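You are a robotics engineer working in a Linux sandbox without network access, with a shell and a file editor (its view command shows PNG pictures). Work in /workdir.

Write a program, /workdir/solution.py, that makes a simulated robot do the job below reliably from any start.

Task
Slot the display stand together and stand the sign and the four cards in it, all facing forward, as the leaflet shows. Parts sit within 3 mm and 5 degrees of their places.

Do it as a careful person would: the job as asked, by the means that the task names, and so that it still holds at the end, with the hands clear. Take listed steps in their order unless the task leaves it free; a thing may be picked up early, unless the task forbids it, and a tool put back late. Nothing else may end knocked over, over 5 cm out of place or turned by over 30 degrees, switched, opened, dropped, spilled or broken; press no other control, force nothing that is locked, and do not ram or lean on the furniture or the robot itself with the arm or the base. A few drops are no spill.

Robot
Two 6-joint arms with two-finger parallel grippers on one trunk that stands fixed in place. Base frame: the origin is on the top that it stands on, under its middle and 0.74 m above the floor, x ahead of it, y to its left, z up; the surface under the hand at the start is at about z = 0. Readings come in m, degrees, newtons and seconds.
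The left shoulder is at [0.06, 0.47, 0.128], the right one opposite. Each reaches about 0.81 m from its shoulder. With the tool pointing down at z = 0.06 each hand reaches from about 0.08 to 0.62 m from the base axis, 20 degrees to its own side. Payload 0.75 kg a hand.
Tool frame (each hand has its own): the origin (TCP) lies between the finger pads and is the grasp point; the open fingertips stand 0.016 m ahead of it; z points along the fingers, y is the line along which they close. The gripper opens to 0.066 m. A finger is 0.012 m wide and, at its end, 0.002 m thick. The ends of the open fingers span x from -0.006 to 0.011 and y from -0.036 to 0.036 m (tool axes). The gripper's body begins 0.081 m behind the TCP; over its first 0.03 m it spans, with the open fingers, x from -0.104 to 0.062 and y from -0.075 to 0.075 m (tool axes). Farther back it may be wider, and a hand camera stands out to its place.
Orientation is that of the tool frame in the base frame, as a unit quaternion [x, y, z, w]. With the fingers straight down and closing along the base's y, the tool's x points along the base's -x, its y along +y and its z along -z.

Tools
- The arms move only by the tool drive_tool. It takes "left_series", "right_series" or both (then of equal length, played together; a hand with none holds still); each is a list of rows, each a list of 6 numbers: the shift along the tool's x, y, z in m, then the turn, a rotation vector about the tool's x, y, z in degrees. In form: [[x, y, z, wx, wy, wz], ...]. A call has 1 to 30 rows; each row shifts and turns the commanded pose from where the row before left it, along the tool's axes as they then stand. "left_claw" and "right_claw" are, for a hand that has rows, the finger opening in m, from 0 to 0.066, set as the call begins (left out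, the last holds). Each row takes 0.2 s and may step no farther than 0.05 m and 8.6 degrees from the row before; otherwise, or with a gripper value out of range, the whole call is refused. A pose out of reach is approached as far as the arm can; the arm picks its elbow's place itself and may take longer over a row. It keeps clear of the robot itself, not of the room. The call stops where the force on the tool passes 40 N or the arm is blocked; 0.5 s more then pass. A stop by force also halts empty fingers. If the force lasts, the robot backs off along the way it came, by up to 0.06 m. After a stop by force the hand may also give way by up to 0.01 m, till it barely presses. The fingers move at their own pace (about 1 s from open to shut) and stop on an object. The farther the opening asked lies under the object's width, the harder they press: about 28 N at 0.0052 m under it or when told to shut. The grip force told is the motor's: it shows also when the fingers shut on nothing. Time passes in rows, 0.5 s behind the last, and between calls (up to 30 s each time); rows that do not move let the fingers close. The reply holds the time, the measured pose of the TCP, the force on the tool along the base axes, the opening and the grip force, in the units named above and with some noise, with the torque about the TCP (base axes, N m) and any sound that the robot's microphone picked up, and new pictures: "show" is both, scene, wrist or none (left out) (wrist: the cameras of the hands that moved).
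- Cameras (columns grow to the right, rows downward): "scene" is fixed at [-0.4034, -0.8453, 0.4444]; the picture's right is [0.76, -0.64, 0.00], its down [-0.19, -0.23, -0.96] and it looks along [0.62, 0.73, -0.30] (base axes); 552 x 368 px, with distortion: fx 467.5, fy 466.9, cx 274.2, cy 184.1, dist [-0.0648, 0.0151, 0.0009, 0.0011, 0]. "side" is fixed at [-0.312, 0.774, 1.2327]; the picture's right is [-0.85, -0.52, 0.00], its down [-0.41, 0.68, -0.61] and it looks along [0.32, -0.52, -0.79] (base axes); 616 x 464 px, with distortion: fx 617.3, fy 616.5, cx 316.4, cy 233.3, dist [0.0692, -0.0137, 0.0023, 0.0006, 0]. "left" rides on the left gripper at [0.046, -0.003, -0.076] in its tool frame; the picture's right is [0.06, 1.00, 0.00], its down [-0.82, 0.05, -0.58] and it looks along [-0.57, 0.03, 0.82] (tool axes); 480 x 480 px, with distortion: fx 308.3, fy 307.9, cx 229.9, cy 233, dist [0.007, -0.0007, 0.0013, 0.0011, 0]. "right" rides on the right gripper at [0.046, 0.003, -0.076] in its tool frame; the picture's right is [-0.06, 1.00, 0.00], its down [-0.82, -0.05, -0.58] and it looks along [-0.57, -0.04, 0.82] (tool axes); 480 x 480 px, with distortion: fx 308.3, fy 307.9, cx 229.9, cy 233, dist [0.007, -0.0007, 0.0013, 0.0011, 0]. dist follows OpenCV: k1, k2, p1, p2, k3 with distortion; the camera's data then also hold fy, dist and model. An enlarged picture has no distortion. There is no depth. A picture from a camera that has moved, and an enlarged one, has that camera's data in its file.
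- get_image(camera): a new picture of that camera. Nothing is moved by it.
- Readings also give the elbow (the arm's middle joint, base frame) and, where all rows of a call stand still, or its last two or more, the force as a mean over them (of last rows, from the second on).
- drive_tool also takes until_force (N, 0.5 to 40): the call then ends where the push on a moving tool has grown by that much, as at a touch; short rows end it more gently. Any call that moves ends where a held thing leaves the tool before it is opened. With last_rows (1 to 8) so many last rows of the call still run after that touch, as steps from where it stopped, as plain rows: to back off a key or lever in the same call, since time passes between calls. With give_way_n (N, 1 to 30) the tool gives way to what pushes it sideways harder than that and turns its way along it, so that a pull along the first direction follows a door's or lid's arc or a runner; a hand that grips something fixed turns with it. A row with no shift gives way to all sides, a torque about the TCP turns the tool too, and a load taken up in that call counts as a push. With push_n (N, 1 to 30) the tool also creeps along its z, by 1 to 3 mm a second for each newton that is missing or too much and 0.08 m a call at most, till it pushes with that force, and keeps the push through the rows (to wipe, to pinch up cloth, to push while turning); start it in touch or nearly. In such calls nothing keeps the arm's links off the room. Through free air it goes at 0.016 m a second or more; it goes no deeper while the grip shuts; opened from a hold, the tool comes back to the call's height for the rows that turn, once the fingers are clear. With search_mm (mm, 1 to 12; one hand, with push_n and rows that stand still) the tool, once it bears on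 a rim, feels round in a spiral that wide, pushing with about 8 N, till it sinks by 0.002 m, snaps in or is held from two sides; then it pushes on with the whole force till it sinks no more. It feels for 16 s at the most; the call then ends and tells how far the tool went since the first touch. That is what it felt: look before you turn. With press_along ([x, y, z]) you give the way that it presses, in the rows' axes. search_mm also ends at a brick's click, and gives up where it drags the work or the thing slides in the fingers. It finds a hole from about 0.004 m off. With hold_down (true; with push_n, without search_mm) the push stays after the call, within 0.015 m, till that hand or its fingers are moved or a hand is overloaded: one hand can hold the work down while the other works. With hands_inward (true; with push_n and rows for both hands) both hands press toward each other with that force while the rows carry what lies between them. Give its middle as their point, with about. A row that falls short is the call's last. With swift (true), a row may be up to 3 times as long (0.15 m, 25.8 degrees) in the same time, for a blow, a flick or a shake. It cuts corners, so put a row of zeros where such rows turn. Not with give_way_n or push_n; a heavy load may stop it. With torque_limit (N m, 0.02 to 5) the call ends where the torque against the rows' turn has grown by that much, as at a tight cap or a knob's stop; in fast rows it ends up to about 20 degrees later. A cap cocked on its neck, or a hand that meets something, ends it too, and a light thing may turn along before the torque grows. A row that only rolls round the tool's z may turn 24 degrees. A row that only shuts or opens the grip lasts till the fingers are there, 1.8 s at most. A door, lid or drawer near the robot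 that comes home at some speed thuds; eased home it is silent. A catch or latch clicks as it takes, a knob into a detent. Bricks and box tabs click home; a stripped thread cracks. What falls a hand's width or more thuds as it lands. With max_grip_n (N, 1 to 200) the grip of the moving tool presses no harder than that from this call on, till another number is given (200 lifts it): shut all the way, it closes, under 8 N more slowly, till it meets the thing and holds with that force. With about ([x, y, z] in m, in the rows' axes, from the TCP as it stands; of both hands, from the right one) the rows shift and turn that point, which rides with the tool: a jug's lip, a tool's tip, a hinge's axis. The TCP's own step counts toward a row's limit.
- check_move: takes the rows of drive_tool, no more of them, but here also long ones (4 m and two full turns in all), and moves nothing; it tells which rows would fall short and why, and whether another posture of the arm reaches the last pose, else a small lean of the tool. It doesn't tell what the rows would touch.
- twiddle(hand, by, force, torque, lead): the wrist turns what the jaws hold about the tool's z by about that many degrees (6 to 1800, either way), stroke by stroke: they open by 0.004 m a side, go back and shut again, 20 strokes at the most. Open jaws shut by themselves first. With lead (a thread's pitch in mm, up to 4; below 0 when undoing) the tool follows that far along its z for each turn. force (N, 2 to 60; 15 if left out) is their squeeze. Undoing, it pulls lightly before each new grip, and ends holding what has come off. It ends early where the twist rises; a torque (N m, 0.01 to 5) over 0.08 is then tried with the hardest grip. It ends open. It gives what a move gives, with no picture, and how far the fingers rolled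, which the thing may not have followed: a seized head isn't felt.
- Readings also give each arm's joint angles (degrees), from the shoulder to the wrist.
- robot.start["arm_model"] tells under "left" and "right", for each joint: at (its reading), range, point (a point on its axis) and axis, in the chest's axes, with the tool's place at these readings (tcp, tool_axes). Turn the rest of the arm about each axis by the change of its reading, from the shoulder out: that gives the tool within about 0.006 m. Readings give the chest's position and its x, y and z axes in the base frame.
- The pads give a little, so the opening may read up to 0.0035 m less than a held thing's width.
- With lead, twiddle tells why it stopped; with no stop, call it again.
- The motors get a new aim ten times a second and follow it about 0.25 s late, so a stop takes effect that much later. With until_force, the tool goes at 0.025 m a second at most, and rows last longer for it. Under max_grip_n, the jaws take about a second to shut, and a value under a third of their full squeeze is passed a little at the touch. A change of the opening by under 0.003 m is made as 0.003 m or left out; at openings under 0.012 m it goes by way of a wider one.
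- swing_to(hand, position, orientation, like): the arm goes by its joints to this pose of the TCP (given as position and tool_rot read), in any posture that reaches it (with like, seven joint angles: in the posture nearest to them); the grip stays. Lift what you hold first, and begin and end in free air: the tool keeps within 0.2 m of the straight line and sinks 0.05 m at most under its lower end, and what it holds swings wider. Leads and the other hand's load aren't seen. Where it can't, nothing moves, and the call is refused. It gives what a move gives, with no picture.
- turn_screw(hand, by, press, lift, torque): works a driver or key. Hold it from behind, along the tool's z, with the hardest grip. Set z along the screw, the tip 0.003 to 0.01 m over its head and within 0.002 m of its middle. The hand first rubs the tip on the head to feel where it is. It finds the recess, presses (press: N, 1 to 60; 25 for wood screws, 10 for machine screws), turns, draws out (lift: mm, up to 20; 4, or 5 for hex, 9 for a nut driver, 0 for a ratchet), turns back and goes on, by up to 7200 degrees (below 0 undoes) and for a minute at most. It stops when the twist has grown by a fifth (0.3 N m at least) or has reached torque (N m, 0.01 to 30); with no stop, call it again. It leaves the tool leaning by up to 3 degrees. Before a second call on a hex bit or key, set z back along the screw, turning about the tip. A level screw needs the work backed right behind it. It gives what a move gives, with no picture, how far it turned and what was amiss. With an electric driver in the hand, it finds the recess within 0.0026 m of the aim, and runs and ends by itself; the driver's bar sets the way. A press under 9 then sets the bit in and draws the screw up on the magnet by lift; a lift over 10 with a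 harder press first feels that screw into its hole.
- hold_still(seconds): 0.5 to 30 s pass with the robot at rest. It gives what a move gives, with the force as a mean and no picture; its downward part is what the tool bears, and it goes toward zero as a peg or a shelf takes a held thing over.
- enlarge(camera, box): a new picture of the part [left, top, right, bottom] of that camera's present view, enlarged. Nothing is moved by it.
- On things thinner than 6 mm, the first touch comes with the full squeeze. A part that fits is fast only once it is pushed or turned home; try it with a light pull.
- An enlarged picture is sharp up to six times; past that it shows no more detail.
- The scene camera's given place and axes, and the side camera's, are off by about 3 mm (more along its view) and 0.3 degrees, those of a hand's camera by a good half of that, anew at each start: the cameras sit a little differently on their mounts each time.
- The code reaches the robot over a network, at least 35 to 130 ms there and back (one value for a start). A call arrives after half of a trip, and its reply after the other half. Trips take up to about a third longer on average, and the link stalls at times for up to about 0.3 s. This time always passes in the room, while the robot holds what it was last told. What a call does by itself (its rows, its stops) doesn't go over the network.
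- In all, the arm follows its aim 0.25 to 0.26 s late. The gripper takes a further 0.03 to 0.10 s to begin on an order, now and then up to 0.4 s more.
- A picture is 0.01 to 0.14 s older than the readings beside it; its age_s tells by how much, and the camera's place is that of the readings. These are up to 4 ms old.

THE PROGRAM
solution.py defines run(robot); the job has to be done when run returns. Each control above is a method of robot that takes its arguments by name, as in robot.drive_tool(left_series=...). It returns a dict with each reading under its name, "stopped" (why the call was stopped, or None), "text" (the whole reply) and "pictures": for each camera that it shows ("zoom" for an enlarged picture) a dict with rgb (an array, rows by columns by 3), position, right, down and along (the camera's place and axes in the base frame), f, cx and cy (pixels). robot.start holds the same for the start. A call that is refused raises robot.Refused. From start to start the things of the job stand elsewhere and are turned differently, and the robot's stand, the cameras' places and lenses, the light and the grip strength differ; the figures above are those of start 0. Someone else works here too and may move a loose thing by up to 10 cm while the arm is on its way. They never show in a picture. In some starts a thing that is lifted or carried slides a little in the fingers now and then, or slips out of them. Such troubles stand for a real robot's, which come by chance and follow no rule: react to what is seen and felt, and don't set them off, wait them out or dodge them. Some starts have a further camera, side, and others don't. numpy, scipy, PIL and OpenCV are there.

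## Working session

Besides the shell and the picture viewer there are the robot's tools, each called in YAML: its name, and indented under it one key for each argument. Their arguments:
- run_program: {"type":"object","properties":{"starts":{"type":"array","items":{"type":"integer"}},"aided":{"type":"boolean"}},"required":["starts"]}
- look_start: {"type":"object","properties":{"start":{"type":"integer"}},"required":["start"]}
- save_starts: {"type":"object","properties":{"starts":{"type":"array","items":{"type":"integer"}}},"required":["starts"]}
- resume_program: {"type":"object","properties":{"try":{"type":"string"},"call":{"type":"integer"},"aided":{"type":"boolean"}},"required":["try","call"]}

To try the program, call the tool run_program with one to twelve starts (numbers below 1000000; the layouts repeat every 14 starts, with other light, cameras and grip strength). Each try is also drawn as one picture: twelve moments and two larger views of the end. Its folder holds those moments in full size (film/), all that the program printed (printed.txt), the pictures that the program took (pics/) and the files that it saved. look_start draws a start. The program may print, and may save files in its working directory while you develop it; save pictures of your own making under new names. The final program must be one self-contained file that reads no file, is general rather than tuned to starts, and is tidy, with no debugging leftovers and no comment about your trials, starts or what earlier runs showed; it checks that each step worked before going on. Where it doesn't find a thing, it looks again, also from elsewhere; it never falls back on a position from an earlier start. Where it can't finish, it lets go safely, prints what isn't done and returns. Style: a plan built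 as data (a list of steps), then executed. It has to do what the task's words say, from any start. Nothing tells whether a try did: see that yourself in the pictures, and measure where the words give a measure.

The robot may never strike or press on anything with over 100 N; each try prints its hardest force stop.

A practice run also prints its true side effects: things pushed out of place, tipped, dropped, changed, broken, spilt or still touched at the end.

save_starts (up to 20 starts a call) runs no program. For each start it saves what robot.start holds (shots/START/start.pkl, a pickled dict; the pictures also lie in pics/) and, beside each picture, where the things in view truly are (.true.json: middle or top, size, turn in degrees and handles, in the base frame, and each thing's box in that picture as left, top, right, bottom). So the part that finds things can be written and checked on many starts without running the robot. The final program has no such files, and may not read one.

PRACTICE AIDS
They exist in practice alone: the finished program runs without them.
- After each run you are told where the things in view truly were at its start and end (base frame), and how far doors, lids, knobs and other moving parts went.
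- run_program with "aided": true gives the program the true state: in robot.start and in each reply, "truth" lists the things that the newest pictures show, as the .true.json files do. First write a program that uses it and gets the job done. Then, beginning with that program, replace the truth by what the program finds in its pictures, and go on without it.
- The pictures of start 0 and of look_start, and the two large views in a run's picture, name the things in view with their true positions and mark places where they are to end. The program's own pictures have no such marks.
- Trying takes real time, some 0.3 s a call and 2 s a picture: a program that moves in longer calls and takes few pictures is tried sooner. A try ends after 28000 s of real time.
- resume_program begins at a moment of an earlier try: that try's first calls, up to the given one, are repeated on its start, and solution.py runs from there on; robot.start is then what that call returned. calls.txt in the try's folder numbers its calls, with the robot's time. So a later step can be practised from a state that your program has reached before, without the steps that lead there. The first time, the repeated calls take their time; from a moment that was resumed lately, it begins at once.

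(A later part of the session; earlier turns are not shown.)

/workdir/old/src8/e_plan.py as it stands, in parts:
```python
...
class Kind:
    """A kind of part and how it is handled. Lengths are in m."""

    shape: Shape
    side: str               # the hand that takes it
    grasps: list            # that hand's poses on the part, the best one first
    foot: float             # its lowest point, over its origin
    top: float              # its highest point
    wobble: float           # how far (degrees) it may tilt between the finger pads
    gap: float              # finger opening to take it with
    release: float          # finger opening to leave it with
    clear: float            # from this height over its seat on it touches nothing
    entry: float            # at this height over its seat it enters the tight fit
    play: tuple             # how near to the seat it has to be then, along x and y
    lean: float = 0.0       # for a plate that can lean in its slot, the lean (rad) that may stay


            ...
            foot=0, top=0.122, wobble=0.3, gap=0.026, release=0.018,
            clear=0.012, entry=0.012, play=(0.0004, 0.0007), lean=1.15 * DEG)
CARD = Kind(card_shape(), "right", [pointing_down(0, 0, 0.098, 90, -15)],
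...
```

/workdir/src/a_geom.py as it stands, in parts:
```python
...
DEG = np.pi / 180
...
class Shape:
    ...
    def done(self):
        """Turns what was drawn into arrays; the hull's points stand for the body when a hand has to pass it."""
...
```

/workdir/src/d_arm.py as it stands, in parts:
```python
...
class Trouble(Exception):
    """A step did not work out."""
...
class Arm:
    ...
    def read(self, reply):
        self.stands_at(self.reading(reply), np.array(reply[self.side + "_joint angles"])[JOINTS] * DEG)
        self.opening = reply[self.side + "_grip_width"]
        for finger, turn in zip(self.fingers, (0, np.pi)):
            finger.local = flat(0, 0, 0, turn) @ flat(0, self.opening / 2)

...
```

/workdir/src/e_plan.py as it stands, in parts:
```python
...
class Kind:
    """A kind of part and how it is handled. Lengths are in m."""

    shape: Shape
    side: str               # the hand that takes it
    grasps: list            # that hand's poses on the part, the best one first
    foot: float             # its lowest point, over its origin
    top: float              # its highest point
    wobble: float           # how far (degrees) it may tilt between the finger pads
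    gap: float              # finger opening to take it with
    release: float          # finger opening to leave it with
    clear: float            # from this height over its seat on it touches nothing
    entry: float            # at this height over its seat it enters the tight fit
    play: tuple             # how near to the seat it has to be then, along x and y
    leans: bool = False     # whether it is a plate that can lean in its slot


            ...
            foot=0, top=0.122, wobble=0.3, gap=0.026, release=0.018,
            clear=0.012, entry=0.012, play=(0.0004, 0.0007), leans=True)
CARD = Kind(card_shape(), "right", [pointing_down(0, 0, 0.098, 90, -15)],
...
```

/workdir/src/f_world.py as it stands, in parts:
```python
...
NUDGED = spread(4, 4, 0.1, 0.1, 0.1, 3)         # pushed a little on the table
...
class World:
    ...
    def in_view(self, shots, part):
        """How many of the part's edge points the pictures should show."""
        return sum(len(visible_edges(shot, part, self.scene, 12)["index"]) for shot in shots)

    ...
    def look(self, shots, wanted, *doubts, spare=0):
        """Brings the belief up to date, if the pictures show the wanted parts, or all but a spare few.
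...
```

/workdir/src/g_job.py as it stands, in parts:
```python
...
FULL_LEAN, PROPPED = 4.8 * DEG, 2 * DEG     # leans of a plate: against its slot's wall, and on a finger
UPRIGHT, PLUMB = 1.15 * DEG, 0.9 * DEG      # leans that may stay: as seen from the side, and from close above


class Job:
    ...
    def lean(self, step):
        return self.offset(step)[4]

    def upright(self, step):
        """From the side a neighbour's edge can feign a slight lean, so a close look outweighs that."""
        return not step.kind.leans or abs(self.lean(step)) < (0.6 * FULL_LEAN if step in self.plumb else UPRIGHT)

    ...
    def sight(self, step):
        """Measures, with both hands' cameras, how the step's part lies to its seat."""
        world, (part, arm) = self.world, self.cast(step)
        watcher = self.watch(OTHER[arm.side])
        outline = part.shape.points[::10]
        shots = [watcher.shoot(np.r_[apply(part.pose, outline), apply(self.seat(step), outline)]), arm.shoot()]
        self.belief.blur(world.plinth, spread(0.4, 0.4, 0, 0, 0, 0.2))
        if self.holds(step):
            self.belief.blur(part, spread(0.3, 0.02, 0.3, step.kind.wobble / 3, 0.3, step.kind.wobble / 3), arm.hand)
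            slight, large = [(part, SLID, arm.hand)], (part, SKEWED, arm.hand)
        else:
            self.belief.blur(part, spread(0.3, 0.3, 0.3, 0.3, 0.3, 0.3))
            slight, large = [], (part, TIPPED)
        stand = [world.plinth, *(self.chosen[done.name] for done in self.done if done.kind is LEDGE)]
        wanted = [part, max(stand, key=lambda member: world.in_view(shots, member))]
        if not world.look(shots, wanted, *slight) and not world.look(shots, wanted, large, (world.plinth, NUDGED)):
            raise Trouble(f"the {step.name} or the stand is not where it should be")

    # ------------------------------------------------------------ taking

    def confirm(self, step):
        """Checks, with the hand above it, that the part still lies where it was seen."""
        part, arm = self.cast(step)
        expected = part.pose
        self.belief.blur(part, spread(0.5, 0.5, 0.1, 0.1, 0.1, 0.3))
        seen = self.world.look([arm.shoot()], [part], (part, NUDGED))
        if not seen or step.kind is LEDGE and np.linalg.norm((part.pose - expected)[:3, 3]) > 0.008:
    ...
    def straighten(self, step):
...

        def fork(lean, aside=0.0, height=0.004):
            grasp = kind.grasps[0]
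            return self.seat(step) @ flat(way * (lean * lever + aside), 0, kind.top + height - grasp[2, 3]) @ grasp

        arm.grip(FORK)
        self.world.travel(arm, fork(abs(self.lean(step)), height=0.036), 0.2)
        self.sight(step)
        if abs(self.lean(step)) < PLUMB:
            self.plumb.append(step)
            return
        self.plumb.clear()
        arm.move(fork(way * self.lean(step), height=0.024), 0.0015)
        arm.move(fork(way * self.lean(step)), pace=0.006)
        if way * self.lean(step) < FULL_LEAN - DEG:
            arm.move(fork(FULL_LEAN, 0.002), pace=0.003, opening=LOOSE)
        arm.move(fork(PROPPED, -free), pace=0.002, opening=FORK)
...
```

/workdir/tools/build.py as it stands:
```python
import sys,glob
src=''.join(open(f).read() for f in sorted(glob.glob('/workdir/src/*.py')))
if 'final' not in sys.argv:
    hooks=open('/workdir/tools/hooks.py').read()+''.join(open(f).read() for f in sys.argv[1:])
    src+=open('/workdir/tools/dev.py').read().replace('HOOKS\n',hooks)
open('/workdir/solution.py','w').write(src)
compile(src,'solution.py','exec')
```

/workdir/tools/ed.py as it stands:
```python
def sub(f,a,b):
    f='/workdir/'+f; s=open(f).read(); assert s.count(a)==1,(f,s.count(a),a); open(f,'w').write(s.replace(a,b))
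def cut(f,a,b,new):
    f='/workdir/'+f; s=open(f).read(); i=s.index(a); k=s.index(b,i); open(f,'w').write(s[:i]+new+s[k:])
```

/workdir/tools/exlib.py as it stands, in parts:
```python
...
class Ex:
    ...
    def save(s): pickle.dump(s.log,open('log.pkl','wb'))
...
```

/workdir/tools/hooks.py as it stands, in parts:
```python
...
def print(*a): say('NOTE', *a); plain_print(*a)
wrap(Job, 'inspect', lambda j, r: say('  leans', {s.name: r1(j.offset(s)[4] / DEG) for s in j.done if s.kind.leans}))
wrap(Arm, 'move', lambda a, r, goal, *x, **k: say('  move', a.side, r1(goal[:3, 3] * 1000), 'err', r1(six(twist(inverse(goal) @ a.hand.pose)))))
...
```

```bash
cd /workdir && python3 - <<'EOF'
exec(open('/workdir/tools/ed.py').read())
import re
sub('src/e_plan.py',"    leans: bool = False     # whether it is a plate that can lean in its slot\n","    lean: float = 0.0       # for a plate that can lean in its slot, the lean (rad) that may stay\n")
s=open('/workdir/src/e_plan.py').read().replace("leans=True","lean=0.9 * DEG",1).replace("leans=True","lean=1.15 * DEG",1); open('/workdir/src/e_plan.py','w').write(s)
s=open('/workdir/src/g_job.py').read()
s=re.sub(r'kind\.leans\b','kind.lean',s); open('/workdir/src/g_job.py','w').write(s)
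G='src/g_job.py'
sub(G,"""UPRIGHT, PLUMB = 1.15 * DEG, 0.9 * DEG      # leans that may stay: as seen from the side, and from close above
""","")
sub(G,"(0.6 * FULL_LEAN if step in self.plumb else UPRIGHT)","(2.5 if step in self.plumb else 1) * step.kind.lean")
sub(G,"if abs(self.lean(step)) < PLUMB:","if abs(self.lean(step)) < 0.7 * kind.lean:")
EOF
sed -i 's/s\.kind\.leans}/s.kind.lean}/' tools/hooks.py; diff old/src8/g_job.py src/g_job.py | grep -c .; diff old/src9/g_job.py src/g_job.py | grep '^>' ; diff old/src9/e_plan.py src/e_plan.py | grep '^>'; ls runs/039_start156/pics | sed -n '22,40p' | tr '\n' ' '; sed -n '70,125p' runs/039_start156/calls.txt | awk '{printf "%s:%s:%s ", $1,$2,substr($4,1,1)}'
```

```text
62
>         return not step.kind.lean or abs(self.lean(step)) < (2.5 if step in self.plumb else 1) * step.kind.lean
>         outward = np.sign(step.seat[1]) if step.kind.lean else 0
>         sigma = spread(0.5, 0.8, 1.5, 0.7, 2.5 if step.kind.lean else 1, 0.4)
>         if kind.lean and arm.opening < PINCH:
>             if step.kind.lean:
>         if abs(self.lean(step)) < 0.7 * kind.lean:
>     lean: float = 0.0       # for a plate that can lean in its slot, the lean (rad) that may stay
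>             clear=0.012, entry=0.012, play=(0.0004, 0.0007), lean=0.9 * DEG)
>             clear=0.012, entry=0.012, play=(0.0004, 0.0007), lean=1.15 * DEG)
020_zoom.png 023_zoom.json 023_zoom.png 035_zoom.json 035_zoom.png 036_zoom.json 036_zoom.png 039_zoom.json 039_zoom.png 040_zoom.json 040_zoom.png 054_zoom.json 054_zoom.png 055_zoom.json 055_zoom.png 059_zoom.json 059_zoom.png 060_zoom.json 060_zoom.png 70:123.7:d 71:124.6:d 72:125.6:d 73:126.6:d 74:127.6:d 75:129.0:d 76:130.4:d 77:132.3:d 78:132.4:e 79:132.5:e 80:135.4:d 81:137.9:d 82:137.9:e 83:138.1:e 84:143.5:d 85:145.1:d 86:145.2:e 87:148.0:d 88:149.3:d 89:149.4:e 90:152.4:d 91:154.0:d 92:156.0:d 93:159.6:d 94:159.7:e 95:159.8:e 96:162.5:d 97:163.5:d 98:165.5:d 99:165.6:e 100:165.7:e 101:167.9:d 102:168.9:d 103:169.9:d 104:171.3:d 105:172.5:d 106:172.6:e 107:172.7:e 108:178.6:d 109:181.0:d 110:181.1:e 111:185.9:d 112:187.1:d 113:188.1:d 114:190.3:d 115:192.6:d 116:194.6:d 117:197.4:d 118:199.0:d 119:199.0:e 120:199.1:e 121:220.6:d 122:220.7:e 123:220.8:e 124:245.6:d 125:245.6:e 
```

```bash
cd /workdir/runs/039_start156/pics && python3 - <<'EOF'
from PIL import Image
import glob
n=[94,95,99,100,106,107,110,119,120]
fs=sorted(glob.glob('*.png')); print([f for f in fs if 85<int(f[:3])<130])
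ims=[Image.open(f).rotate(180).resize((320,320)) for f in fs if 85<int(f[:3])<126]
W=Image.new('RGB',(320*4,320*((len(ims)+3)//4)))
for i,m in enumerate(ims): W.paste(m,(320*(i%4),320*(i//4)))
W.save('/workdir/scratch/m.jpg',quality=88)
EOF
```

```text
['098_zoom.png', '099_zoom.png', '103_zoom.png', '104_zoom.png', '107_zoom.png', '111_zoom.png', '117_zoom.png', '118_zoom.png', '123_zoom.png', '124_zoom.png']
```

View /workdir/scratch/m.jpg

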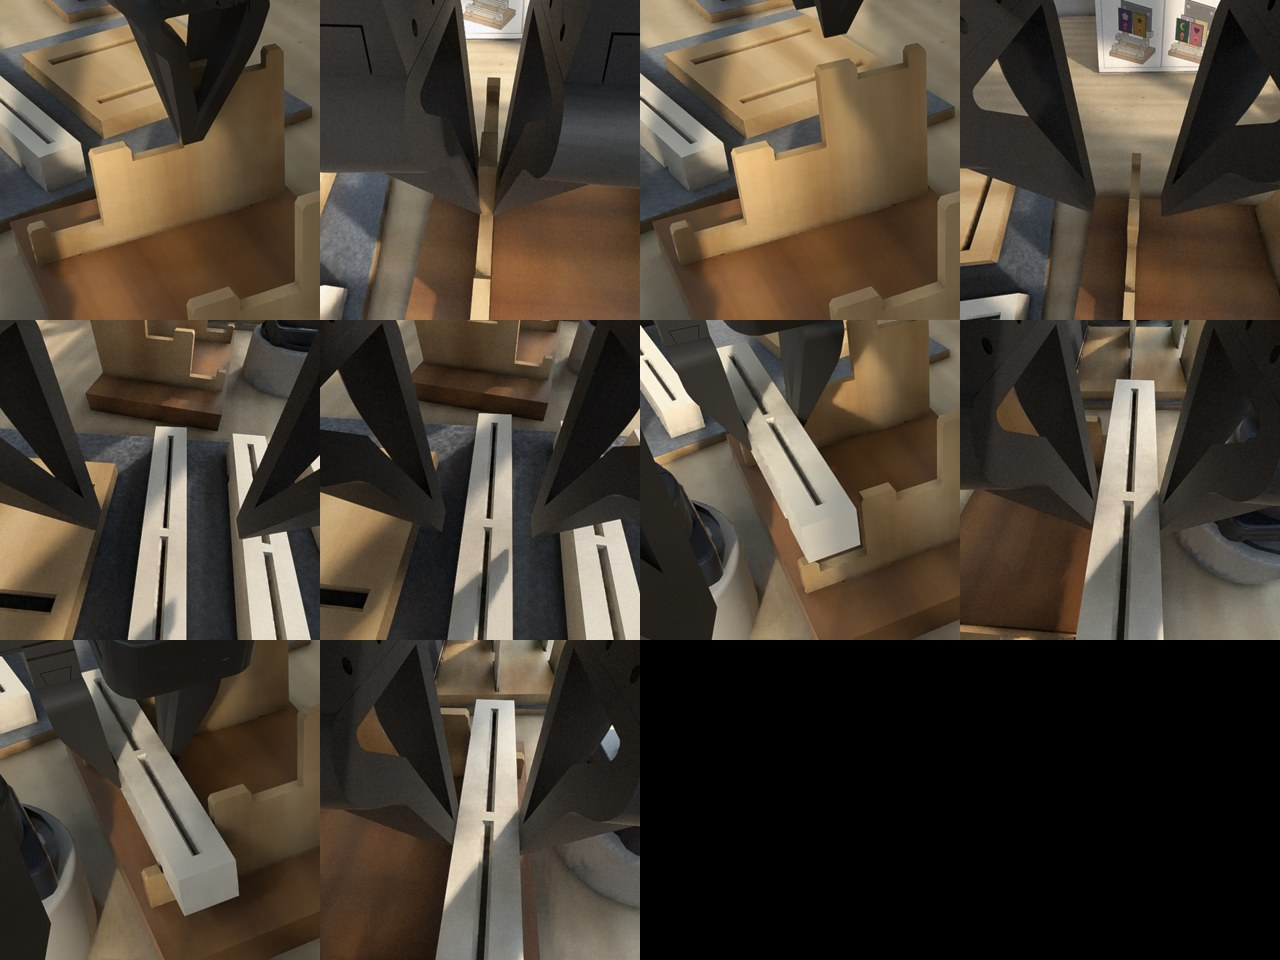

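```bash
cd /workdir && python3 - <<'EOF'
exec(open('/workdir/tools/ed.py').read())
cut('src/g_job.py',"        stand = [world.plinth, *(self.chosen[done.name]","    # ------------------------------------------------------------ taking","""        stand = [world.plinth, *(self.chosen[done.name] for done in self.done if not done.kind.lean)]
        witnesses = sorted(stand, key=lambda member: -world.in_view(shots, member))[:2]
        for doubts, witness in product((slight, [large, (world.plinth, NUDGED)]), witnesses):
            if world.look(shots, [part, witness], *doubts):
                return
        raise Trouble(f"the {step.name} or the stand is not where it should be")

""")
EOF
sed -n '/def sight/,/taking/p' src/g_job.py; python3 tools/build.py
```

```text
    def sight(self, step):
        """Measures, with both hands' cameras, how the step's part lies to its seat."""
        world, (part, arm) = self.world, self.cast(step)
        watcher = self.watch(OTHER[arm.side])
        outline = part.shape.points[::10]
        shots = [watcher.shoot(np.r_[apply(part.pose, outline), apply(self.seat(step), outline)]), arm.shoot()]
        self.belief.blur(world.plinth, spread(0.4, 0.4, 0, 0, 0, 0.2))
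        if self.holds(step):
            self.belief.blur(part, spread(0.3, 0.02, 0.3, step.kind.wobble / 3, 0.3, step.kind.wobble / 3), arm.hand)
            slight, large = [(part, SLID, arm.hand)], (part, SKEWED, arm.hand)
        else:
            self.belief.blur(part, spread(0.3, 0.3, 0.3, 0.3, 0.3, 0.3))
            slight, large = [], (part, TIPPED)
        stand = [world.plinth, *(self.chosen[done.name] for done in self.done if not done.kind.lean)]
        witnesses = sorted(stand, key=lambda member: -world.in_view(shots, member))[:2]
        for doubts, witness in product((slight, [large, (world.plinth, NUDGED)]), witnesses):
            if world.look(shots, [part, witness], *doubts):
                return
        raise Trouble(f"the {step.name} or the stand is not where it should be")

    # ------------------------------------------------------------ taking
```

run_program:
  starts: [156,148,161,162,163,164,165,166,168,169,170,223]

```text
start 156: the program ran to its end; ended at 1280 s after 921 calls; force stops 0; side effects: none; picture: runs/040_start156/film.png
truly, at the start (base frame, m): oak plinth middle [0.14, 0.015, 0.01], turned -96.0 degrees; stepped cheek middle [0.211, 0.293, 0.054], turned -86.0 degrees; stepped cheek middle [0.216, 0.223, 0.054], turned -86.0 degrees; slotted ledge middle [0.002, 0.248, 0.019], turned -85.0 degrees; slotted ledge middle [0.058, 0.247, 0.019], turned -88.0 degrees; slotted ledge middle [0.114, 0.247, 0.019], turned -85.0 degrees; green stall card middle [0.07, -0.305, 0.061], turned -92.0 degrees; pink stall card middle [0.004, -0.197, 0.061], turned -92.0 degrees; purple stall card middle [0.0, -0.303, 0.061], turned -92.0 degrees; yellow stall card middle [0.074, -0.199, 0.061], turned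 -92.0 degrees; stall sign middle [0.146, -0.255, 0.069], turned -92.0 degrees; lantern post middle [0.305, -0.517, 0.065], turned -90.0 degrees; letter i type block middle [0.377, 0.495, 0.02], turned -98.0 degrees; letter b type block middle [0.377, 0.429, 0.02], turned -96.0 degrees; brass wedge middle [0.441, 0.495, 0.018], turned -95.0 degrees; lantern post middle [0.25, -0.517, 0.065], turned -90.0 degrees
truly, at the end (base frame, m): oak plinth middle [0.14, 0.015, 0.01], turned -96.0 degrees; stepped cheek middle [0.145, 0.075, 0.054], turned -95.0 degrees; stepped cheek middle [0.134, -0.044, 0.054], turned -95.0 degrees; slotted ledge middle [0.183, 0.011, 0.098], turned -95.0 degrees; slotted ledge middle [0.139, 0.015, 0.068], turned -95.0 degrees; slotted ledge middle [0.095, 0.019, 0.038], turned -95.0 degrees; green stall card middle [0.1, 0.06, 0.09], turned -95.0 degrees; pink stall card middle [0.092, -0.021, 0.09], turned -95.0 degrees; purple stall card middle [0.143, 0.056, 0.12], turned -95.0 degrees; yellow stall card middle [0.136, -0.025, 0.12], turned -96.0 degrees; stall sign middle [0.182, 0.012, 0.158], turned -95.0 degrees; stall card rack middle [0.073, -0.253, 0.01], turned -92.0 degrees; stand parts board middle [0.134, 0.253, 0.01], turned -86.0 degrees; green t-shirt middle [0.304, -0.292, 0.023], its own corners (two of the hem, then the upper outer ends) [[0.215, -0.312, 0.002], [0.285, -0.371, 0.015], [0.359, -0.38, 0.011], [0.269, -0.191, 0.001]], the middle of its top edge [0.411, -0.325, 0.014], 24% lying open; crescent type block middle [0.249, 0.429, 0.02], turned -86.0 degrees; lantern post middle [0.25, -0.517, 0.065], turned -90.0 degrees
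The stand is together, with the sign and the four cards in it.

start 148: the program ran to its end; ended at 770 s after 534 calls; force stops 0; side effects: none; picture: runs/040_start148/film.png
truly, at the start (base frame, m): oak plinth middle [0.151, -0.011, 0.01], turned -90.0 degrees; stepped cheek middle [0.196, 0.266, 0.054], turned -91.0 degrees; stepped cheek middle [0.195, 0.196, 0.054], turned -91.0 degrees; slotted ledge middle [-0.017, 0.239, 0.019], turned -90.0 degrees; slotted ledge middle [0.039, 0.234, 0.019], turned -93.0 degrees; slotted ledge middle [0.095, 0.229, 0.019], turned -90.0 degrees; green stall card middle [0.064, -0.301, 0.061], turned -93.0 degrees; pink stall card middle [0.0, -0.191, 0.061], turned -93.0 degrees; purple stall card middle [-0.006, -0.297, 0.061], turned -93.0 degrees; yellow stall card middle [0.07, -0.195, 0.061], turned -93.0 degrees; stall sign middle [0.14, -0.252, 0.069], turned -93.0 degrees; lantern post middle [0.305, -0.517, 0.065], turned -90.0 degrees; lantern post middle [0.25, -0.517, 0.065], turned -90.0 degrees; lantern post middle [0.305, -0.573, 0.065], turned -90.0 degrees; purple lantern panel middle [0.356, -0.545, 0.057], turned -90.0 degrees; lantern post middle [0.25, -0.573, 0.065], turned -90.0 degrees
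truly, at the end (base frame, m): oak plinth middle [0.151, -0.011, 0.01], turned -90.0 degrees; stepped cheek middle [0.151, 0.049, 0.054], turned -90.0 degrees; stepped cheek middle [0.151, -0.071, 0.054], turned -90.0 degrees; slotted ledge middle [0.195, -0.01, 0.098], turned -90.0 degrees; slotted ledge middle [0.151, -0.01, 0.068], turned -90.0 degrees; slotted ledge middle [0.107, -0.01, 0.038], turned -90.0 degrees; green stall card middle [0.107, 0.031, 0.09], turned -90.0 degrees; pink stall card middle [0.107, -0.051, 0.09], turned -90.0 degrees; purple stall card middle [0.152, 0.031, 0.12], turned -90.0 degrees; yellow stall card middle [0.152, -0.051, 0.12], turned -90.0 degrees; stall sign middle [0.194, -0.01, 0.158], turned -90.0 degrees; stall card rack middle [0.069, -0.25, 0.01], turned -94.0 degrees; stand parts board middle [0.115, 0.233, 0.01], turned -91.0 degrees; green t-shirt middle [0.304, -0.292, 0.023], its own corners (two of the hem, then the upper outer ends) [[0.215, -0.312, 0.002], [0.285, -0.371, 0.015], [0.359, -0.38, 0.011], [0.269, -0.191, 0.001]], the middle of its top edge [0.411, -0.325, 0.014], 24% lying open; lantern post middle [0.25, -0.517, 0.065], turned -90.0 degrees; crescent type block middle [0.249, 0.429, 0.02], turned -86.0 degrees
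The stand is together, with the sign and the four cards in it.

start 161: the program ran to its end; ended at 705 s after 501 calls; force stops 0; side effects: none; picture: runs/040_start161/film.png
truly, at the start (base frame, m): oak plinth middle [0.165, -0.013, 0.01], turned -89.0 degrees; stepped cheek middle [0.209, 0.27, 0.054], turned -94.0 degrees; stepped cheek middle [0.204, 0.2, 0.054], turned -94.0 degrees; slotted ledge middle [-0.005, 0.253, 0.019], turned -93.0 degrees; slotted ledge middle [0.051, 0.245, 0.019], turned -96.0 degrees; slotted ledge middle [0.107, 0.238, 0.019], turned -92.0 degrees; green stall card middle [0.081, -0.311, 0.061], turned -97.0 degrees; pink stall card middle [0.024, -0.198, 0.061], turned -97.0 degrees; purple stall card middle [0.011, -0.303, 0.061], turned -97.0 degrees; yellow stall card middle [0.094, -0.206, 0.061], turned -97.0 degrees; stall sign middle [0.16, -0.268, 0.069], turned -97.0 degrees; lantern post middle [0.305, -0.517, 0.065], turned -90.0 degrees; letter i type block middle [0.377, 0.495, 0.02], turned -98.0 degrees; letter b type block middle [0.377, 0.429, 0.02], turned -96.0 degrees; lantern post middle [0.25, -0.517, 0.065], turned -90.0 degrees; brass wedge middle [0.441, 0.495, 0.018], turned -95.0 degrees
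truly, at the end (base frame, m): oak plinth middle [0.165, -0.013, 0.01], turned -89.0 degrees; stepped cheek middle [0.164, 0.047, 0.054], turned -89.0 degrees; stepped cheek middle [0.167, -0.073, 0.054], turned -89.0 degrees; slotted ledge middle [0.209, -0.012, 0.098], turned -89.0 degrees; slotted ledge middle [0.166, -0.013, 0.068], turned -89.0 degrees; slotted ledge middle [0.121, -0.013, 0.038], turned -89.0 degrees; green stall card middle [0.12, 0.028, 0.09], turned -89.0 degrees; pink stall card middle [0.122, -0.054, 0.09], turned -89.0 degrees; purple stall card middle [0.165, 0.029, 0.12], turned -89.0 degrees; yellow stall card middle [0.167, -0.053, 0.12], turned -89.0 degrees; stall sign middle [0.209, -0.013, 0.158], turned -89.0 degrees; stall card rack middle [0.089, -0.261, 0.01], turned -97.0 degrees; stand parts board middle [0.127, 0.24, 0.01], turned -94.0 degrees; green t-shirt middle [0.304, -0.292, 0.023], its own corners (two of the hem, then the upper outer ends) [[0.215, -0.312, 0.002], [0.285, -0.371, 0.015], [0.359, -0.38, 0.011], [0.269, -0.191, 0.001]], the middle of its top edge [0.411, -0.325, 0.014], 24% lying open; lantern post middle [0.25, -0.517, 0.065], turned -90.0 degrees; lantern post middle [0.305, -0.517, 0.065], turned -90.0 degrees
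The stand is together, with the sign and the four cards in it.

start 162: the program ran to its end; ended at 563 s after 399 calls; force stops 0; side effects: none; picture: runs/040_start162/film.png
truly, at the start (base frame, m): oak plinth middle [0.151, -0.011, 0.01], turned -90.0 degrees; stepped cheek middle [0.196, 0.266, 0.054], turned -91.0 degrees; stepped cheek middle [0.195, 0.196, 0.054], turned -91.0 degrees; slotted ledge middle [-0.017, 0.239, 0.019], turned -90.0 degrees; slotted ledge middle [0.039, 0.234, 0.019], turned -93.0 degrees; slotted ledge middle [0.095, 0.229, 0.019], turned -90.0 degrees; green stall card middle [0.064, -0.301, 0.061], turned -93.0 degrees; pink stall card middle [0.0, -0.191, 0.061], turned -93.0 degrees; purple stall card middle [-0.006, -0.297, 0.061], turned -93.0 degrees; yellow stall card middle [0.07, -0.195, 0.061], turned -93.0 degrees; stall sign middle [0.14, -0.252, 0.069], turned -93.0 degrees; letter i type block middle [0.377, 0.495, 0.02], turned -98.0 degrees; letter b type block middle [0.377, 0.429, 0.02], turned -96.0 degrees; brass wedge middle [0.441, 0.495, 0.018], turned -95.0 degrees; letter m type block middle [0.313, 0.495, 0.02], turned -87.0 degrees; type board middle [0.345, 0.462, 0.004], turned -90.0 degrees
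truly, at the end (base frame, m): oak plinth middle [0.15, -0.01, 0.01], turned -90.0 degrees; stepped cheek middle [0.15, 0.05, 0.054], turned -90.0 degrees; stepped cheek middle [0.151, -0.07, 0.054], turned -90.0 degrees; slotted ledge middle [0.195, -0.011, 0.098], turned -90.0 degrees; slotted ledge middle [0.151, -0.01, 0.068], turned -90.0 degrees; slotted ledge middle [0.107, -0.01, 0.038], turned -90.0 degrees; green stall card middle [0.107, 0.031, 0.09], turned -90.0 degrees; pink stall card middle [0.107, -0.051, 0.09], turned -90.0 degrees; purple stall card middle [0.151, 0.031, 0.12], turned -90.0 degrees; yellow stall card middle [0.151, -0.051, 0.12], turned -90.0 degrees; stall sign middle [0.196, -0.011, 0.158], turned -90.0 degrees; stall card rack middle [0.07, -0.248, 0.01], turned -93.0 degrees; stand parts board middle [0.115, 0.233, 0.01], turned -91.0 degrees; green t-shirt middle [0.304, -0.292, 0.023], its own corners (two of the hem, then the upper outer ends) [[0.215, -0.312, 0.002], [0.285, -0.371, 0.015], [0.359, -0.38, 0.011], [0.269, -0.191, 0.001]], the middle of its top edge [0.411, -0.325, 0.014], 24% lying open; lantern post middle [0.25, -0.517, 0.065], turned -90.0 degrees; crescent type block middle [0.249, 0.429, 0.02], turned -86.0 degrees
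The stand is together, with the sign and the four cards in it.

start 163: the program ran to its end; ended at 562 s after 401 calls; force stops 0; side effects: none; picture: runs/040_start163/film.png
truly, at the start (base frame, m): oak plinth middle [0.185, -0.006, 0.01], turned -90.0 degrees; stepped cheek middle [0.195, 0.28, 0.054], turned -85.0 degrees; stepped cheek middle [0.201, 0.21, 0.054], turned -85.0 degrees; slotted ledge middle [-0.014, 0.231, 0.019], turned -84.0 degrees; slotted ledge middle [0.042, 0.232, 0.019], turned -87.0 degrees; slotted ledge middle [0.099, 0.232, 0.019], turned -84.0 degrees; green stall card middle [0.062, -0.303, 0.061], turned -94.0 degrees; pink stall card middle [0.0, -0.192, 0.061], turned -94.0 degrees; purple stall card middle [-0.008, -0.298, 0.061], turned -94.0 degrees; yellow stall card middle [0.07, -0.198, 0.061], turned -94.0 degrees; stall sign middle [0.139, -0.256, 0.069], turned -94.0 degrees; letter i type block middle [0.377, 0.495, 0.02], turned -98.0 degrees; letter b type block middle [0.377, 0.429, 0.02], turned -96.0 degrees; brass wedge middle [0.441, 0.495, 0.018], turned -95.0 degrees; lantern post middle [0.305, -0.517, 0.065], turned -90.0 degrees; green t-shirt middle [0.304, -0.292, 0.023], its own corners (two of the hem, then the upper outer ends) [[0.215, -0.312, 0.002], [0.285, -0.371, 0.015], [0.359, -0.38, 0.011], [0.269, -0.191, 0.001]], the middle of its top edge [0.411, -0.325, 0.014], 24% lying open
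truly, at the end (base frame, m): oak plinth middle [0.186, -0.006, 0.01], turned -90.0 degrees; stepped cheek middle [0.186, 0.054, 0.054], turned -90.0 degrees; stepped cheek middle [0.186, -0.066, 0.054], turned -90.0 degrees; slotted ledge middle [0.23, -0.006, 0.098], turned -90.0 degrees; slotted ledge middle [0.186, -0.006, 0.068], turned -90.0 degrees; slotted ledge middle [0.142, -0.006, 0.038], turned -89.0 degrees; green stall card middle [0.142, 0.034, 0.09], turned -90.0 degrees; pink stall card middle [0.143, -0.047, 0.09], turned -90.0 degrees; purple stall card middle [0.187, 0.035, 0.12], turned -90.0 degrees; yellow stall card middle [0.187, -0.047, 0.12], turned -90.0 degrees; stall sign middle [0.231, -0.006, 0.158], turned -90.0 degrees; stall card rack middle [0.07, -0.252, 0.01], turned -94.0 degrees; stand parts board middle [0.118, 0.238, 0.01], turned -85.0 degrees; green t-shirt middle [0.304, -0.292, 0.023], its own corners (two of the hem, then the upper outer ends) [[0.215, -0.312, 0.002], [0.285, -0.371, 0.015], [0.359, -0.38, 0.011], [0.269, -0.191, 0.001]], the middle of its top edge [0.411, -0.325, 0.014], 24% lying open; lantern post middle [0.25, -0.517, 0.065], turned -90.0 degrees; crescent type block middle [0.249, 0.429, 0.02], turned -86.0 degrees
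The stand is together, with the sign and the four cards in it.

start 164: the program ran to its end; ended at 591 s after 450 calls; force stops 0; side effects: none; picture: runs/040_start164/film.png
truly, at the start (base frame, m): oak plinth middle [0.165, -0.002, 0.01], turned -86.0 degrees; stepped cheek middle [0.212, 0.28, 0.054], turned -88.0 degrees; stepped cheek middle [0.215, 0.21, 0.054], turned -88.0 degrees; slotted ledge middle [0.001, 0.242, 0.019], turned -87.0 degrees; slotted ledge middle [0.058, 0.24, 0.019], turned -90.0 degrees; slotted ledge middle [0.114, 0.238, 0.019], turned -87.0 degrees; green stall card middle [0.097, -0.293, 0.061], turned -88.0 degrees; pink stall card middle [0.025, -0.189, 0.061], turned -88.0 degrees; purple stall card middle [0.027, -0.295, 0.061], turned -88.0 degrees; yellow stall card middle [0.095, -0.188, 0.061], turned -88.0 degrees; stall sign middle [0.169, -0.239, 0.069], turned -88.0 degrees; green t-shirt middle [0.304, -0.292, 0.023], its own corners (two of the hem, then the upper outer ends) [[0.215, -0.312, 0.002], [0.285, -0.371, 0.015], [0.359, -0.38, 0.011], [0.269, -0.191, 0.001]], the middle of its top edge [0.411, -0.325, 0.014], 24% lying open; display stand leaflet middle [0.546, -0.118, 0.133], turned -92.0 degrees; stand parts board middle [0.134, 0.243, 0.01], turned -88.0 degrees; lantern post middle [0.305, -0.517, 0.065], turned -90.0 degrees; lantern post middle [0.25, -0.517, 0.065], turned -90.0 degrees
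truly, at the end (base frame, m): oak plinth middle [0.165, 0.0, 0.01], turned -86.0 degrees; stepped cheek middle [0.161, 0.06, 0.054], turned -86.0 degrees; stepped cheek middle [0.17, -0.06, 0.054], turned -86.0 degrees; slotted ledge middle [0.209, 0.003, 0.098], turned -86.0 degrees; slotted ledge middle [0.166, 0.0, 0.068], turned -86.0 degrees; slotted ledge middle [0.122, -0.003, 0.038], turned -86.0 degrees; green stall card middle [0.118, 0.038, 0.09], turned -86.0 degrees; pink stall card middle [0.124, -0.044, 0.09], turned -86.0 degrees; purple stall card middle [0.163, 0.041, 0.12], turned -86.0 degrees; yellow stall card middle [0.169, -0.041, 0.12], turned -85.0 degrees; stall sign middle [0.211, 0.003, 0.158], turned -86.0 degrees; stall card rack middle [0.098, -0.241, 0.01], turned -88.0 degrees; stand parts board middle [0.134, 0.243, 0.01], turned -88.0 degrees; green t-shirt middle [0.304, -0.292, 0.023], its own corners (two of the hem, then the upper outer ends) [[0.215, -0.312, 0.002], [0.285, -0.371, 0.015], [0.359, -0.38, 0.011], [0.269, -0.191, 0.001]], the middle of its top edge [0.411, -0.325, 0.014], 24% lying open; lantern post middle [0.25, -0.517, 0.065], turned -90.0 degrees; crescent type block middle [0.249, 0.429, 0.02], turned -86.0 degrees
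The stand is together, with the sign and the four cards in it.

start 165: the program ran to its end; ended at 562 s after 410 calls; force stops 0; side effects: none; picture: runs/040_start165/film.png
truly, at the start (base frame, m): oak plinth middle [0.186, -0.013, 0.01], turned -87.0 degrees; stepped cheek middle [0.201, 0.275, 0.054], turned -94.0 degrees; stepped cheek middle [0.196, 0.205, 0.054], turned -94.0 degrees; slotted ledge middle [-0.013, 0.26, 0.019], turned -93.0 degrees; slotted ledge middle [0.043, 0.252, 0.019], turned -96.0 degrees; slotted ledge middle [0.099, 0.243, 0.019], turned -93.0 degrees; green stall card middle [0.072, -0.306, 0.061], turned -95.0 degrees; pink stall card middle [0.012, -0.193, 0.061], turned -95.0 degrees; purple stall card middle [0.002, -0.299, 0.061], turned -95.0 degrees; yellow stall card middle [0.082, -0.2, 0.061], turned -95.0 degrees; stall sign middle [0.15, -0.26, 0.069], turned -95.0 degrees; display stand leaflet middle [0.525, 0.027, 0.133], turned -84.0 degrees; lantern post middle [0.305, -0.517, 0.065], turned -90.0 degrees; purple lantern panel middle [0.356, -0.545, 0.057], turned -90.0 degrees; green lantern panel middle [0.39, -0.545, 0.057], turned -90.0 degrees; lantern post middle [0.25, -0.517, 0.065], turned -90.0 degrees
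truly, at the end (base frame, m): oak plinth middle [0.187, -0.014, 0.01], turned -87.0 degrees; stepped cheek middle [0.184, 0.046, 0.054], turned -87.0 degrees; stepped cheek middle [0.19, -0.074, 0.054], turned -87.0 degrees; slotted ledge middle [0.232, -0.012, 0.098], turned -87.0 degrees; slotted ledge middle [0.188, -0.014, 0.068], turned -87.0 degrees; slotted ledge middle [0.144, -0.016, 0.038], turned -87.0 degrees; green stall card middle [0.142, 0.025, 0.09], turned -87.0 degrees; pink stall card middle [0.146, -0.057, 0.09], turned -87.0 degrees; purple stall card middle [0.185, 0.027, 0.12], turned -87.0 degrees; yellow stall card middle [0.19, -0.055, 0.12], turned -87.0 degrees; stall sign middle [0.231, -0.012, 0.158], turned -87.0 degrees; stall card rack middle [0.079, -0.254, 0.01], turned -95.0 degrees; stand parts board middle [0.119, 0.246, 0.01], turned -94.0 degrees; green t-shirt middle [0.304, -0.292, 0.023], its own corners (two of the hem, then the upper outer ends) [[0.215, -0.312, 0.002], [0.285, -0.371, 0.015], [0.359, -0.38, 0.011], [0.269, -0.191, 0.001]], the middle of its top edge [0.411, -0.325, 0.014], 24% lying open; lantern post middle [0.25, -0.517, 0.065], turned -90.0 degrees; crescent type block middle [0.249, 0.429, 0.02], turned -86.0 degrees
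The stand is together, with the sign and the four cards in it.

start 166: the program ran to its end; ended at 923 s after 634 calls; force stops 0; side effects: none; picture: runs/040_start166/film.png
truly, at the start (base frame, m): oak plinth middle [0.138, -0.006, 0.01], turned -88.0 degrees; stepped cheek middle [0.205, 0.275, 0.054], turned -88.0 degrees; stepped cheek middle [0.208, 0.206, 0.054], turned -88.0 degrees; slotted ledge middle [-0.006, 0.235, 0.019], turned -87.0 degrees; slotted ledge middle [0.051, 0.234, 0.019], turned -90.0 degrees; slotted ledge middle [0.107, 0.232, 0.019], turned -86.0 degrees; green stall card middle [0.065, -0.299, 0.061], turned -100.0 degrees; pink stall card middle [0.014, -0.183, 0.061], turned -100.0 degrees; purple stall card middle [-0.004, -0.288, 0.061], turned -100.0 degrees; yellow stall card middle [0.083, -0.195, 0.061], turned -100.0 degrees; stall sign middle [0.146, -0.259, 0.069], turned -100.0 degrees; lantern post middle [0.305, -0.517, 0.065], turned -90.0 degrees; lantern post middle [0.25, -0.517, 0.065], turned -90.0 degrees; lantern post middle [0.305, -0.573, 0.065], turned -90.0 degrees; purple lantern panel middle [0.356, -0.545, 0.057], turned -90.0 degrees; lantern post middle [0.25, -0.573, 0.065], turned -90.0 degrees
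truly, at the end (base frame, m): oak plinth middle [0.138, -0.004, 0.01], turned -88.0 degrees; stepped cheek middle [0.136, 0.056, 0.054], turned -88.0 degrees; stepped cheek middle [0.141, -0.064, 0.054], turned -88.0 degrees; slotted ledge middle [0.183, -0.003, 0.098], turned -88.0 degrees; slotted ledge middle [0.139, -0.004, 0.068], turned -87.0 degrees; slotted ledge middle [0.095, -0.006, 0.038], turned -88.0 degrees; green stall card middle [0.093, 0.036, 0.09], turned -88.0 degrees; pink stall card middle [0.096, -0.047, 0.09], turned -88.0 degrees; purple stall card middle [0.137, 0.037, 0.12], turned -87.0 degrees; yellow stall card middle [0.141, -0.045, 0.12], turned -88.0 degrees; stall sign middle [0.182, -0.003, 0.158], turned -88.0 degrees; stall card rack middle [0.076, -0.248, 0.01], turned -99.0 degrees; stand parts board middle [0.126, 0.238, 0.01], turned -87.0 degrees; green t-shirt middle [0.304, -0.292, 0.023], its own corners (two of the hem, then the upper outer ends) [[0.215, -0.312, 0.002], [0.285, -0.371, 0.015], [0.359, -0.38, 0.011], [0.269, -0.191, 0.001]], the middle of its top edge [0.411, -0.325, 0.014], 24% lying open; lantern post middle [0.25, -0.517, 0.065], turned -90.0 degrees; crescent type block middle [0.249, 0.429, 0.02], turned -86.0 degrees
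middle ledge, attempt 1: the middle ledge is not where it was
The stand is together, with the sign and the four cards in it.

start 168: the program ran to its end; ended at 661 s after 454 calls; force stops 0; side effects: none; picture: runs/040_start168/film.png
truly, at the start (base frame, m): oak plinth middle [0.183, -0.013, 0.01], turned -104.0 degrees; stepped cheek middle [0.191, 0.271, 0.054], turned -87.0 degrees; stepped cheek middle [0.195, 0.201, 0.054], turned -87.0 degrees; slotted ledge middle [-0.019, 0.23, 0.019], turned -86.0 degrees; slotted ledge middle [0.037, 0.228, 0.019], turned -89.0 degrees; slotted ledge middle [0.093, 0.227, 0.019], turned -86.0 degrees; green stall card middle [0.077, -0.311, 0.061], turned -96.0 degrees; pink stall card middle [0.019, -0.198, 0.061], turned -96.0 degrees; purple stall card middle [0.008, -0.304, 0.061], turned -96.0 degrees; yellow stall card middle [0.089, -0.206, 0.061], turned -96.0 degrees; stall sign middle [0.156, -0.267, 0.069], turned -96.0 degrees; green lantern panel middle [0.39, -0.545, 0.057], turned -90.0 degrees; purple lantern panel middle [0.424, -0.545, 0.057], turned -90.0 degrees; lantern post middle [0.305, -0.517, 0.065], turned -90.0 degrees; purple lantern panel middle [0.356, -0.545, 0.057], turned -90.0 degrees; green lantern panel middle [0.458, -0.545, 0.057], turned -90.0 degrees
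truly, at the end (base frame, m): oak plinth middle [0.183, -0.013, 0.01], turned -104.0 degrees; stepped cheek middle [0.198, 0.045, 0.054], turned -104.0 degrees; stepped cheek middle [0.168, -0.071, 0.054], turned -104.0 degrees; slotted ledge middle [0.226, -0.024, 0.098], turned -104.0 degrees; slotted ledge middle [0.183, -0.013, 0.068], turned -104.0 degrees; slotted ledge middle [0.141, -0.002, 0.038], turned -104.0 degrees; green stall card middle [0.151, 0.038, 0.09], turned -104.0 degrees; pink stall card middle [0.13, -0.041, 0.09], turned -104.0 degrees; purple stall card middle [0.193, 0.027, 0.12], turned -104.0 degrees; yellow stall card middle [0.173, -0.053, 0.12], turned -104.0 degrees; stall sign middle [0.226, -0.025, 0.158], turned -104.0 degrees; stall card rack middle [0.085, -0.26, 0.01], turned -96.0 degrees; stand parts board middle [0.113, 0.233, 0.01], turned -87.0 degrees; green t-shirt middle [0.304, -0.292, 0.023], its own corners (two of the hem, then the upper outer ends) [[0.215, -0.312, 0.002], [0.285, -0.371, 0.015], [0.359, -0.38, 0.011], [0.269, -0.191, 0.001]], the middle of its top edge [0.411, -0.325, 0.014], 24% lying open; lantern post middle [0.25, -0.517, 0.065], turned -90.0 degrees; lantern post middle [0.305, -0.517, 0.065], turned -90.0 degrees
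top ledge, attempt 1: stopped in row 7 (left hand): the held thing left the tool; the commanded pose is now the measured one
The stand is together, with the sign and the four cards in it.

start 169: the program ran to its end; ended at 716 s after 499 calls; force stops 0; side effects: none; picture: runs/040_start169/film.png
truly, at the start (base frame, m): oak plinth middle [0.156, -0.006, 0.01], turned -93.0 degrees; stepped cheek middle [0.212, 0.275, 0.054], turned -88.0 degrees; stepped cheek middle [0.215, 0.205, 0.054], turned -88.0 degrees; slotted ledge middle [0.001, 0.236, 0.019], turned -87.0 degrees; slotted ledge middle [0.057, 0.234, 0.019], turned -90.0 degrees; slotted ledge middle [0.113, 0.232, 0.019], turned -86.0 degrees; green stall card middle [0.072, -0.296, 0.061], turned -97.0 degrees; pink stall card middle [0.015, -0.183, 0.061], turned -97.0 degrees; purple stall card middle [0.002, -0.288, 0.061], turned -97.0 degrees; yellow stall card middle [0.084, -0.191, 0.061], turned -97.0 degrees; stall sign middle [0.151, -0.252, 0.069], turned -97.0 degrees; display stand leaflet middle [0.55, -0.117, 0.133], turned -99.0 degrees; green t-shirt middle [0.304, -0.292, 0.023], its own corners (two of the hem, then the upper outer ends) [[0.215, -0.312, 0.002], [0.285, -0.371, 0.015], [0.359, -0.38, 0.011], [0.269, -0.191, 0.001]], the middle of its top edge [0.411, -0.325, 0.014], 24% lying open; stand parts board middle [0.133, 0.237, 0.01], turned -88.0 degrees; lantern post middle [0.305, -0.517, 0.065], turned -90.0 degrees; lantern post middle [0.25, -0.517, 0.065], turned -90.0 degrees
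truly, at the end (base frame, m): oak plinth middle [0.157, -0.006, 0.01], turned -93.0 degrees; stepped cheek middle [0.16, 0.054, 0.054], turned -93.0 degrees; stepped cheek middle [0.154, -0.066, 0.054], turned -93.0 degrees; slotted ledge middle [0.201, -0.008, 0.098], turned -92.0 degrees; slotted ledge middle [0.157, -0.006, 0.068], turned -93.0 degrees; slotted ledge middle [0.113, -0.004, 0.038], turned -93.0 degrees; green stall card middle [0.115, 0.037, 0.09], turned -93.0 degrees; pink stall card middle [0.111, -0.044, 0.09], turned -93.0 degrees; purple stall card middle [0.159, 0.035, 0.12], turned -93.0 degrees; yellow stall card middle [0.156, -0.047, 0.12], turned -93.0 degrees; stall sign middle [0.201, -0.008, 0.158], turned -92.0 degrees; stall card rack middle [0.08, -0.244, 0.01], turned -97.0 degrees; stand parts board middle [0.133, 0.237, 0.01], turned -88.0 degrees; green t-shirt middle [0.304, -0.292, 0.023], its own corners (two of the hem, then the upper outer ends) [[0.215, -0.312, 0.002], [0.285, -0.371, 0.015], [0.359, -0.38, 0.011], [0.269, -0.191, 0.001]], the middle of its top edge [0.411, -0.325, 0.014], 24% lying open; lantern post middle [0.25, -0.517, 0.065], turned -90.0 degrees; crescent type block middle [0.249, 0.429, 0.02], turned -86.0 degrees
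The stand is together, with the sign and the four cards in it.

start 170: the program ran to its end; ended at 722 s after 525 calls; force stops 0; side effects: none; picture: runs/040_start170/film.png
truly, at the start (base frame, m): oak plinth middle [0.14, 0.015, 0.01], turned -96.0 degrees; stepped cheek middle [0.211, 0.293, 0.054], turned -86.0 degrees; stepped cheek middle [0.216, 0.223, 0.054], turned -86.0 degrees; slotted ledge middle [0.002, 0.248, 0.019], turned -85.0 degrees; slotted ledge middle [0.058, 0.247, 0.019], turned -88.0 degrees; slotted ledge middle [0.114, 0.247, 0.019], turned -84.0 degrees; green stall card middle [0.07, -0.305, 0.061], turned -92.0 degrees; pink stall card middle [0.004, -0.197, 0.061], turned -92.0 degrees; purple stall card middle [0.0, -0.303, 0.061], turned -92.0 degrees; yellow stall card middle [0.074, -0.199, 0.061], turned -92.0 degrees; stall sign middle [0.146, -0.255, 0.069], turned -92.0 degrees; lantern post middle [0.305, -0.517, 0.065], turned -90.0 degrees; lantern post middle [0.25, -0.517, 0.065], turned -90.0 degrees; green t-shirt middle [0.304, -0.292, 0.023], its own corners (two of the hem, then the upper outer ends) [[0.215, -0.312, 0.002], [0.285, -0.371, 0.015], [0.359, -0.38, 0.011], [0.269, -0.191, 0.001]], the middle of its top edge [0.411, -0.325, 0.014], 24% lying open; purple lantern panel middle [0.356, -0.545, 0.057], turned -90.0 degrees; lantern post middle [0.305, -0.573, 0.065], turned -90.0 degrees
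truly, at the end (base frame, m): oak plinth middle [0.14, 0.015, 0.01], turned -96.0 degrees; stepped cheek middle [0.146, 0.074, 0.054], turned -95.0 degrees; stepped cheek middle [0.134, -0.045, 0.054], turned -95.0 degrees; slotted ledge middle [0.184, 0.01, 0.098], turned -96.0 degrees; slotted ledge middle [0.141, 0.014, 0.068], turned -96.0 degrees; slotted ledge middle [0.097, 0.018, 0.038], turned -96.0 degrees; green stall card middle [0.101, 0.059, 0.09], turned -96.0 degrees; pink stall card middle [0.092, -0.023, 0.09], turned -96.0 degrees; purple stall card middle [0.145, 0.056, 0.12], turned -96.0 degrees; yellow stall card middle [0.137, -0.026, 0.12], turned -96.0 degrees; stall sign middle [0.184, 0.009, 0.158], turned -96.0 degrees; stall card rack middle [0.075, -0.254, 0.01], turned -92.0 degrees; stand parts board middle [0.134, 0.253, 0.01], turned -86.0 degrees; green t-shirt middle [0.304, -0.292, 0.023], its own corners (two of the hem, then the upper outer ends) [[0.215, -0.312, 0.002], [0.285, -0.371, 0.015], [0.359, -0.38, 0.011], [0.269, -0.191, 0.001]], the middle of its top edge [0.411, -0.325, 0.014], 24% lying open; crescent type block middle [0.249, 0.429, 0.02], turned -86.0 degrees; lantern post middle [0.25, -0.517, 0.065], turned -90.0 degrees
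The stand is together, with the sign and the four cards in it.

start 223: the program ran to its end; ended at 646 s after 475 calls; force stops 0; side effects: none; picture: runs/040_start223/film.png
truly, at the start (base frame, m): oak plinth middle [0.197, 0.001, 0.01], turned -83.0 degrees; stepped cheek middle [0.198, 0.288, 0.054], turned -90.0 degrees; stepped cheek middle [0.198, 0.218, 0.054], turned -90.0 degrees; slotted ledge middle [-0.014, 0.259, 0.019], turned -89.0 degrees; slotted ledge middle [0.042, 0.254, 0.019], turned -92.0 degrees; slotted ledge middle [0.098, 0.25, 0.019], turned -89.0 degrees; green stall card middle [0.088, -0.299, 0.061], turned -88.0 degrees; pink stall card middle [0.015, -0.195, 0.061], turned -88.0 degrees; purple stall card middle [0.018, -0.301, 0.061], turned -88.0 degrees; yellow stall card middle [0.085, -0.193, 0.061], turned -88.0 degrees; stall sign middle [0.16, -0.244, 0.069], turned -88.0 degrees; display stand leaflet middle [0.505, 0.13, 0.133], turned -91.0 degrees; green t-shirt middle [0.304, -0.292, 0.023], its own corners (two of the hem, then the upper outer ends) [[0.215, -0.312, 0.002], [0.285, -0.371, 0.015], [0.359, -0.38, 0.011], [0.269, -0.191, 0.001]], the middle of its top edge [0.411, -0.325, 0.014], 24% lying open; lantern post middle [0.305, -0.517, 0.065], turned -90.0 degrees; lantern post middle [0.25, -0.517, 0.065], turned -90.0 degrees; purple lantern panel middle [0.356, -0.545, 0.057], turned -90.0 degrees
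truly, at the end (base frame, m): oak plinth middle [0.197, 0.001, 0.01], turned -83.0 degrees; stepped cheek middle [0.19, 0.061, 0.054], turned -83.0 degrees; stepped cheek middle [0.205, -0.058, 0.054], turned -83.0 degrees; slotted ledge middle [0.241, 0.007, 0.098], turned -83.0 degrees; slotted ledge middle [0.197, 0.001, 0.068], turned -83.0 degrees; slotted ledge middle [0.154, -0.003, 0.038], turned -83.0 degrees; green stall card middle [0.149, 0.037, 0.09], turned -83.0 degrees; pink stall card middle [0.159, -0.044, 0.09], turned -83.0 degrees; purple stall card middle [0.192, 0.043, 0.12], turned -83.0 degrees; yellow stall card middle [0.202, -0.04, 0.12], turned -83.0 degrees; stall sign middle [0.241, 0.007, 0.158], turned -83.0 degrees; stall card rack middle [0.086, -0.246, 0.01], turned -88.0 degrees; stand parts board middle [0.118, 0.254, 0.01], turned -90.0 degrees; green t-shirt middle [0.304, -0.292, 0.023], its own corners (two of the hem, then the upper outer ends) [[0.215, -0.312, 0.002], [0.285, -0.371, 0.015], [0.359, -0.38, 0.011], [0.269, -0.191, 0.001]], the middle of its top edge [0.411, -0.325, 0.014], 24% lying open; lantern post middle [0.25, -0.517, 0.065], turned -90.0 degrees; crescent type block middle [0.249, 0.429, 0.02], turned -86.0 degrees
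The stand is together, with the sign and the four cards in it.
```

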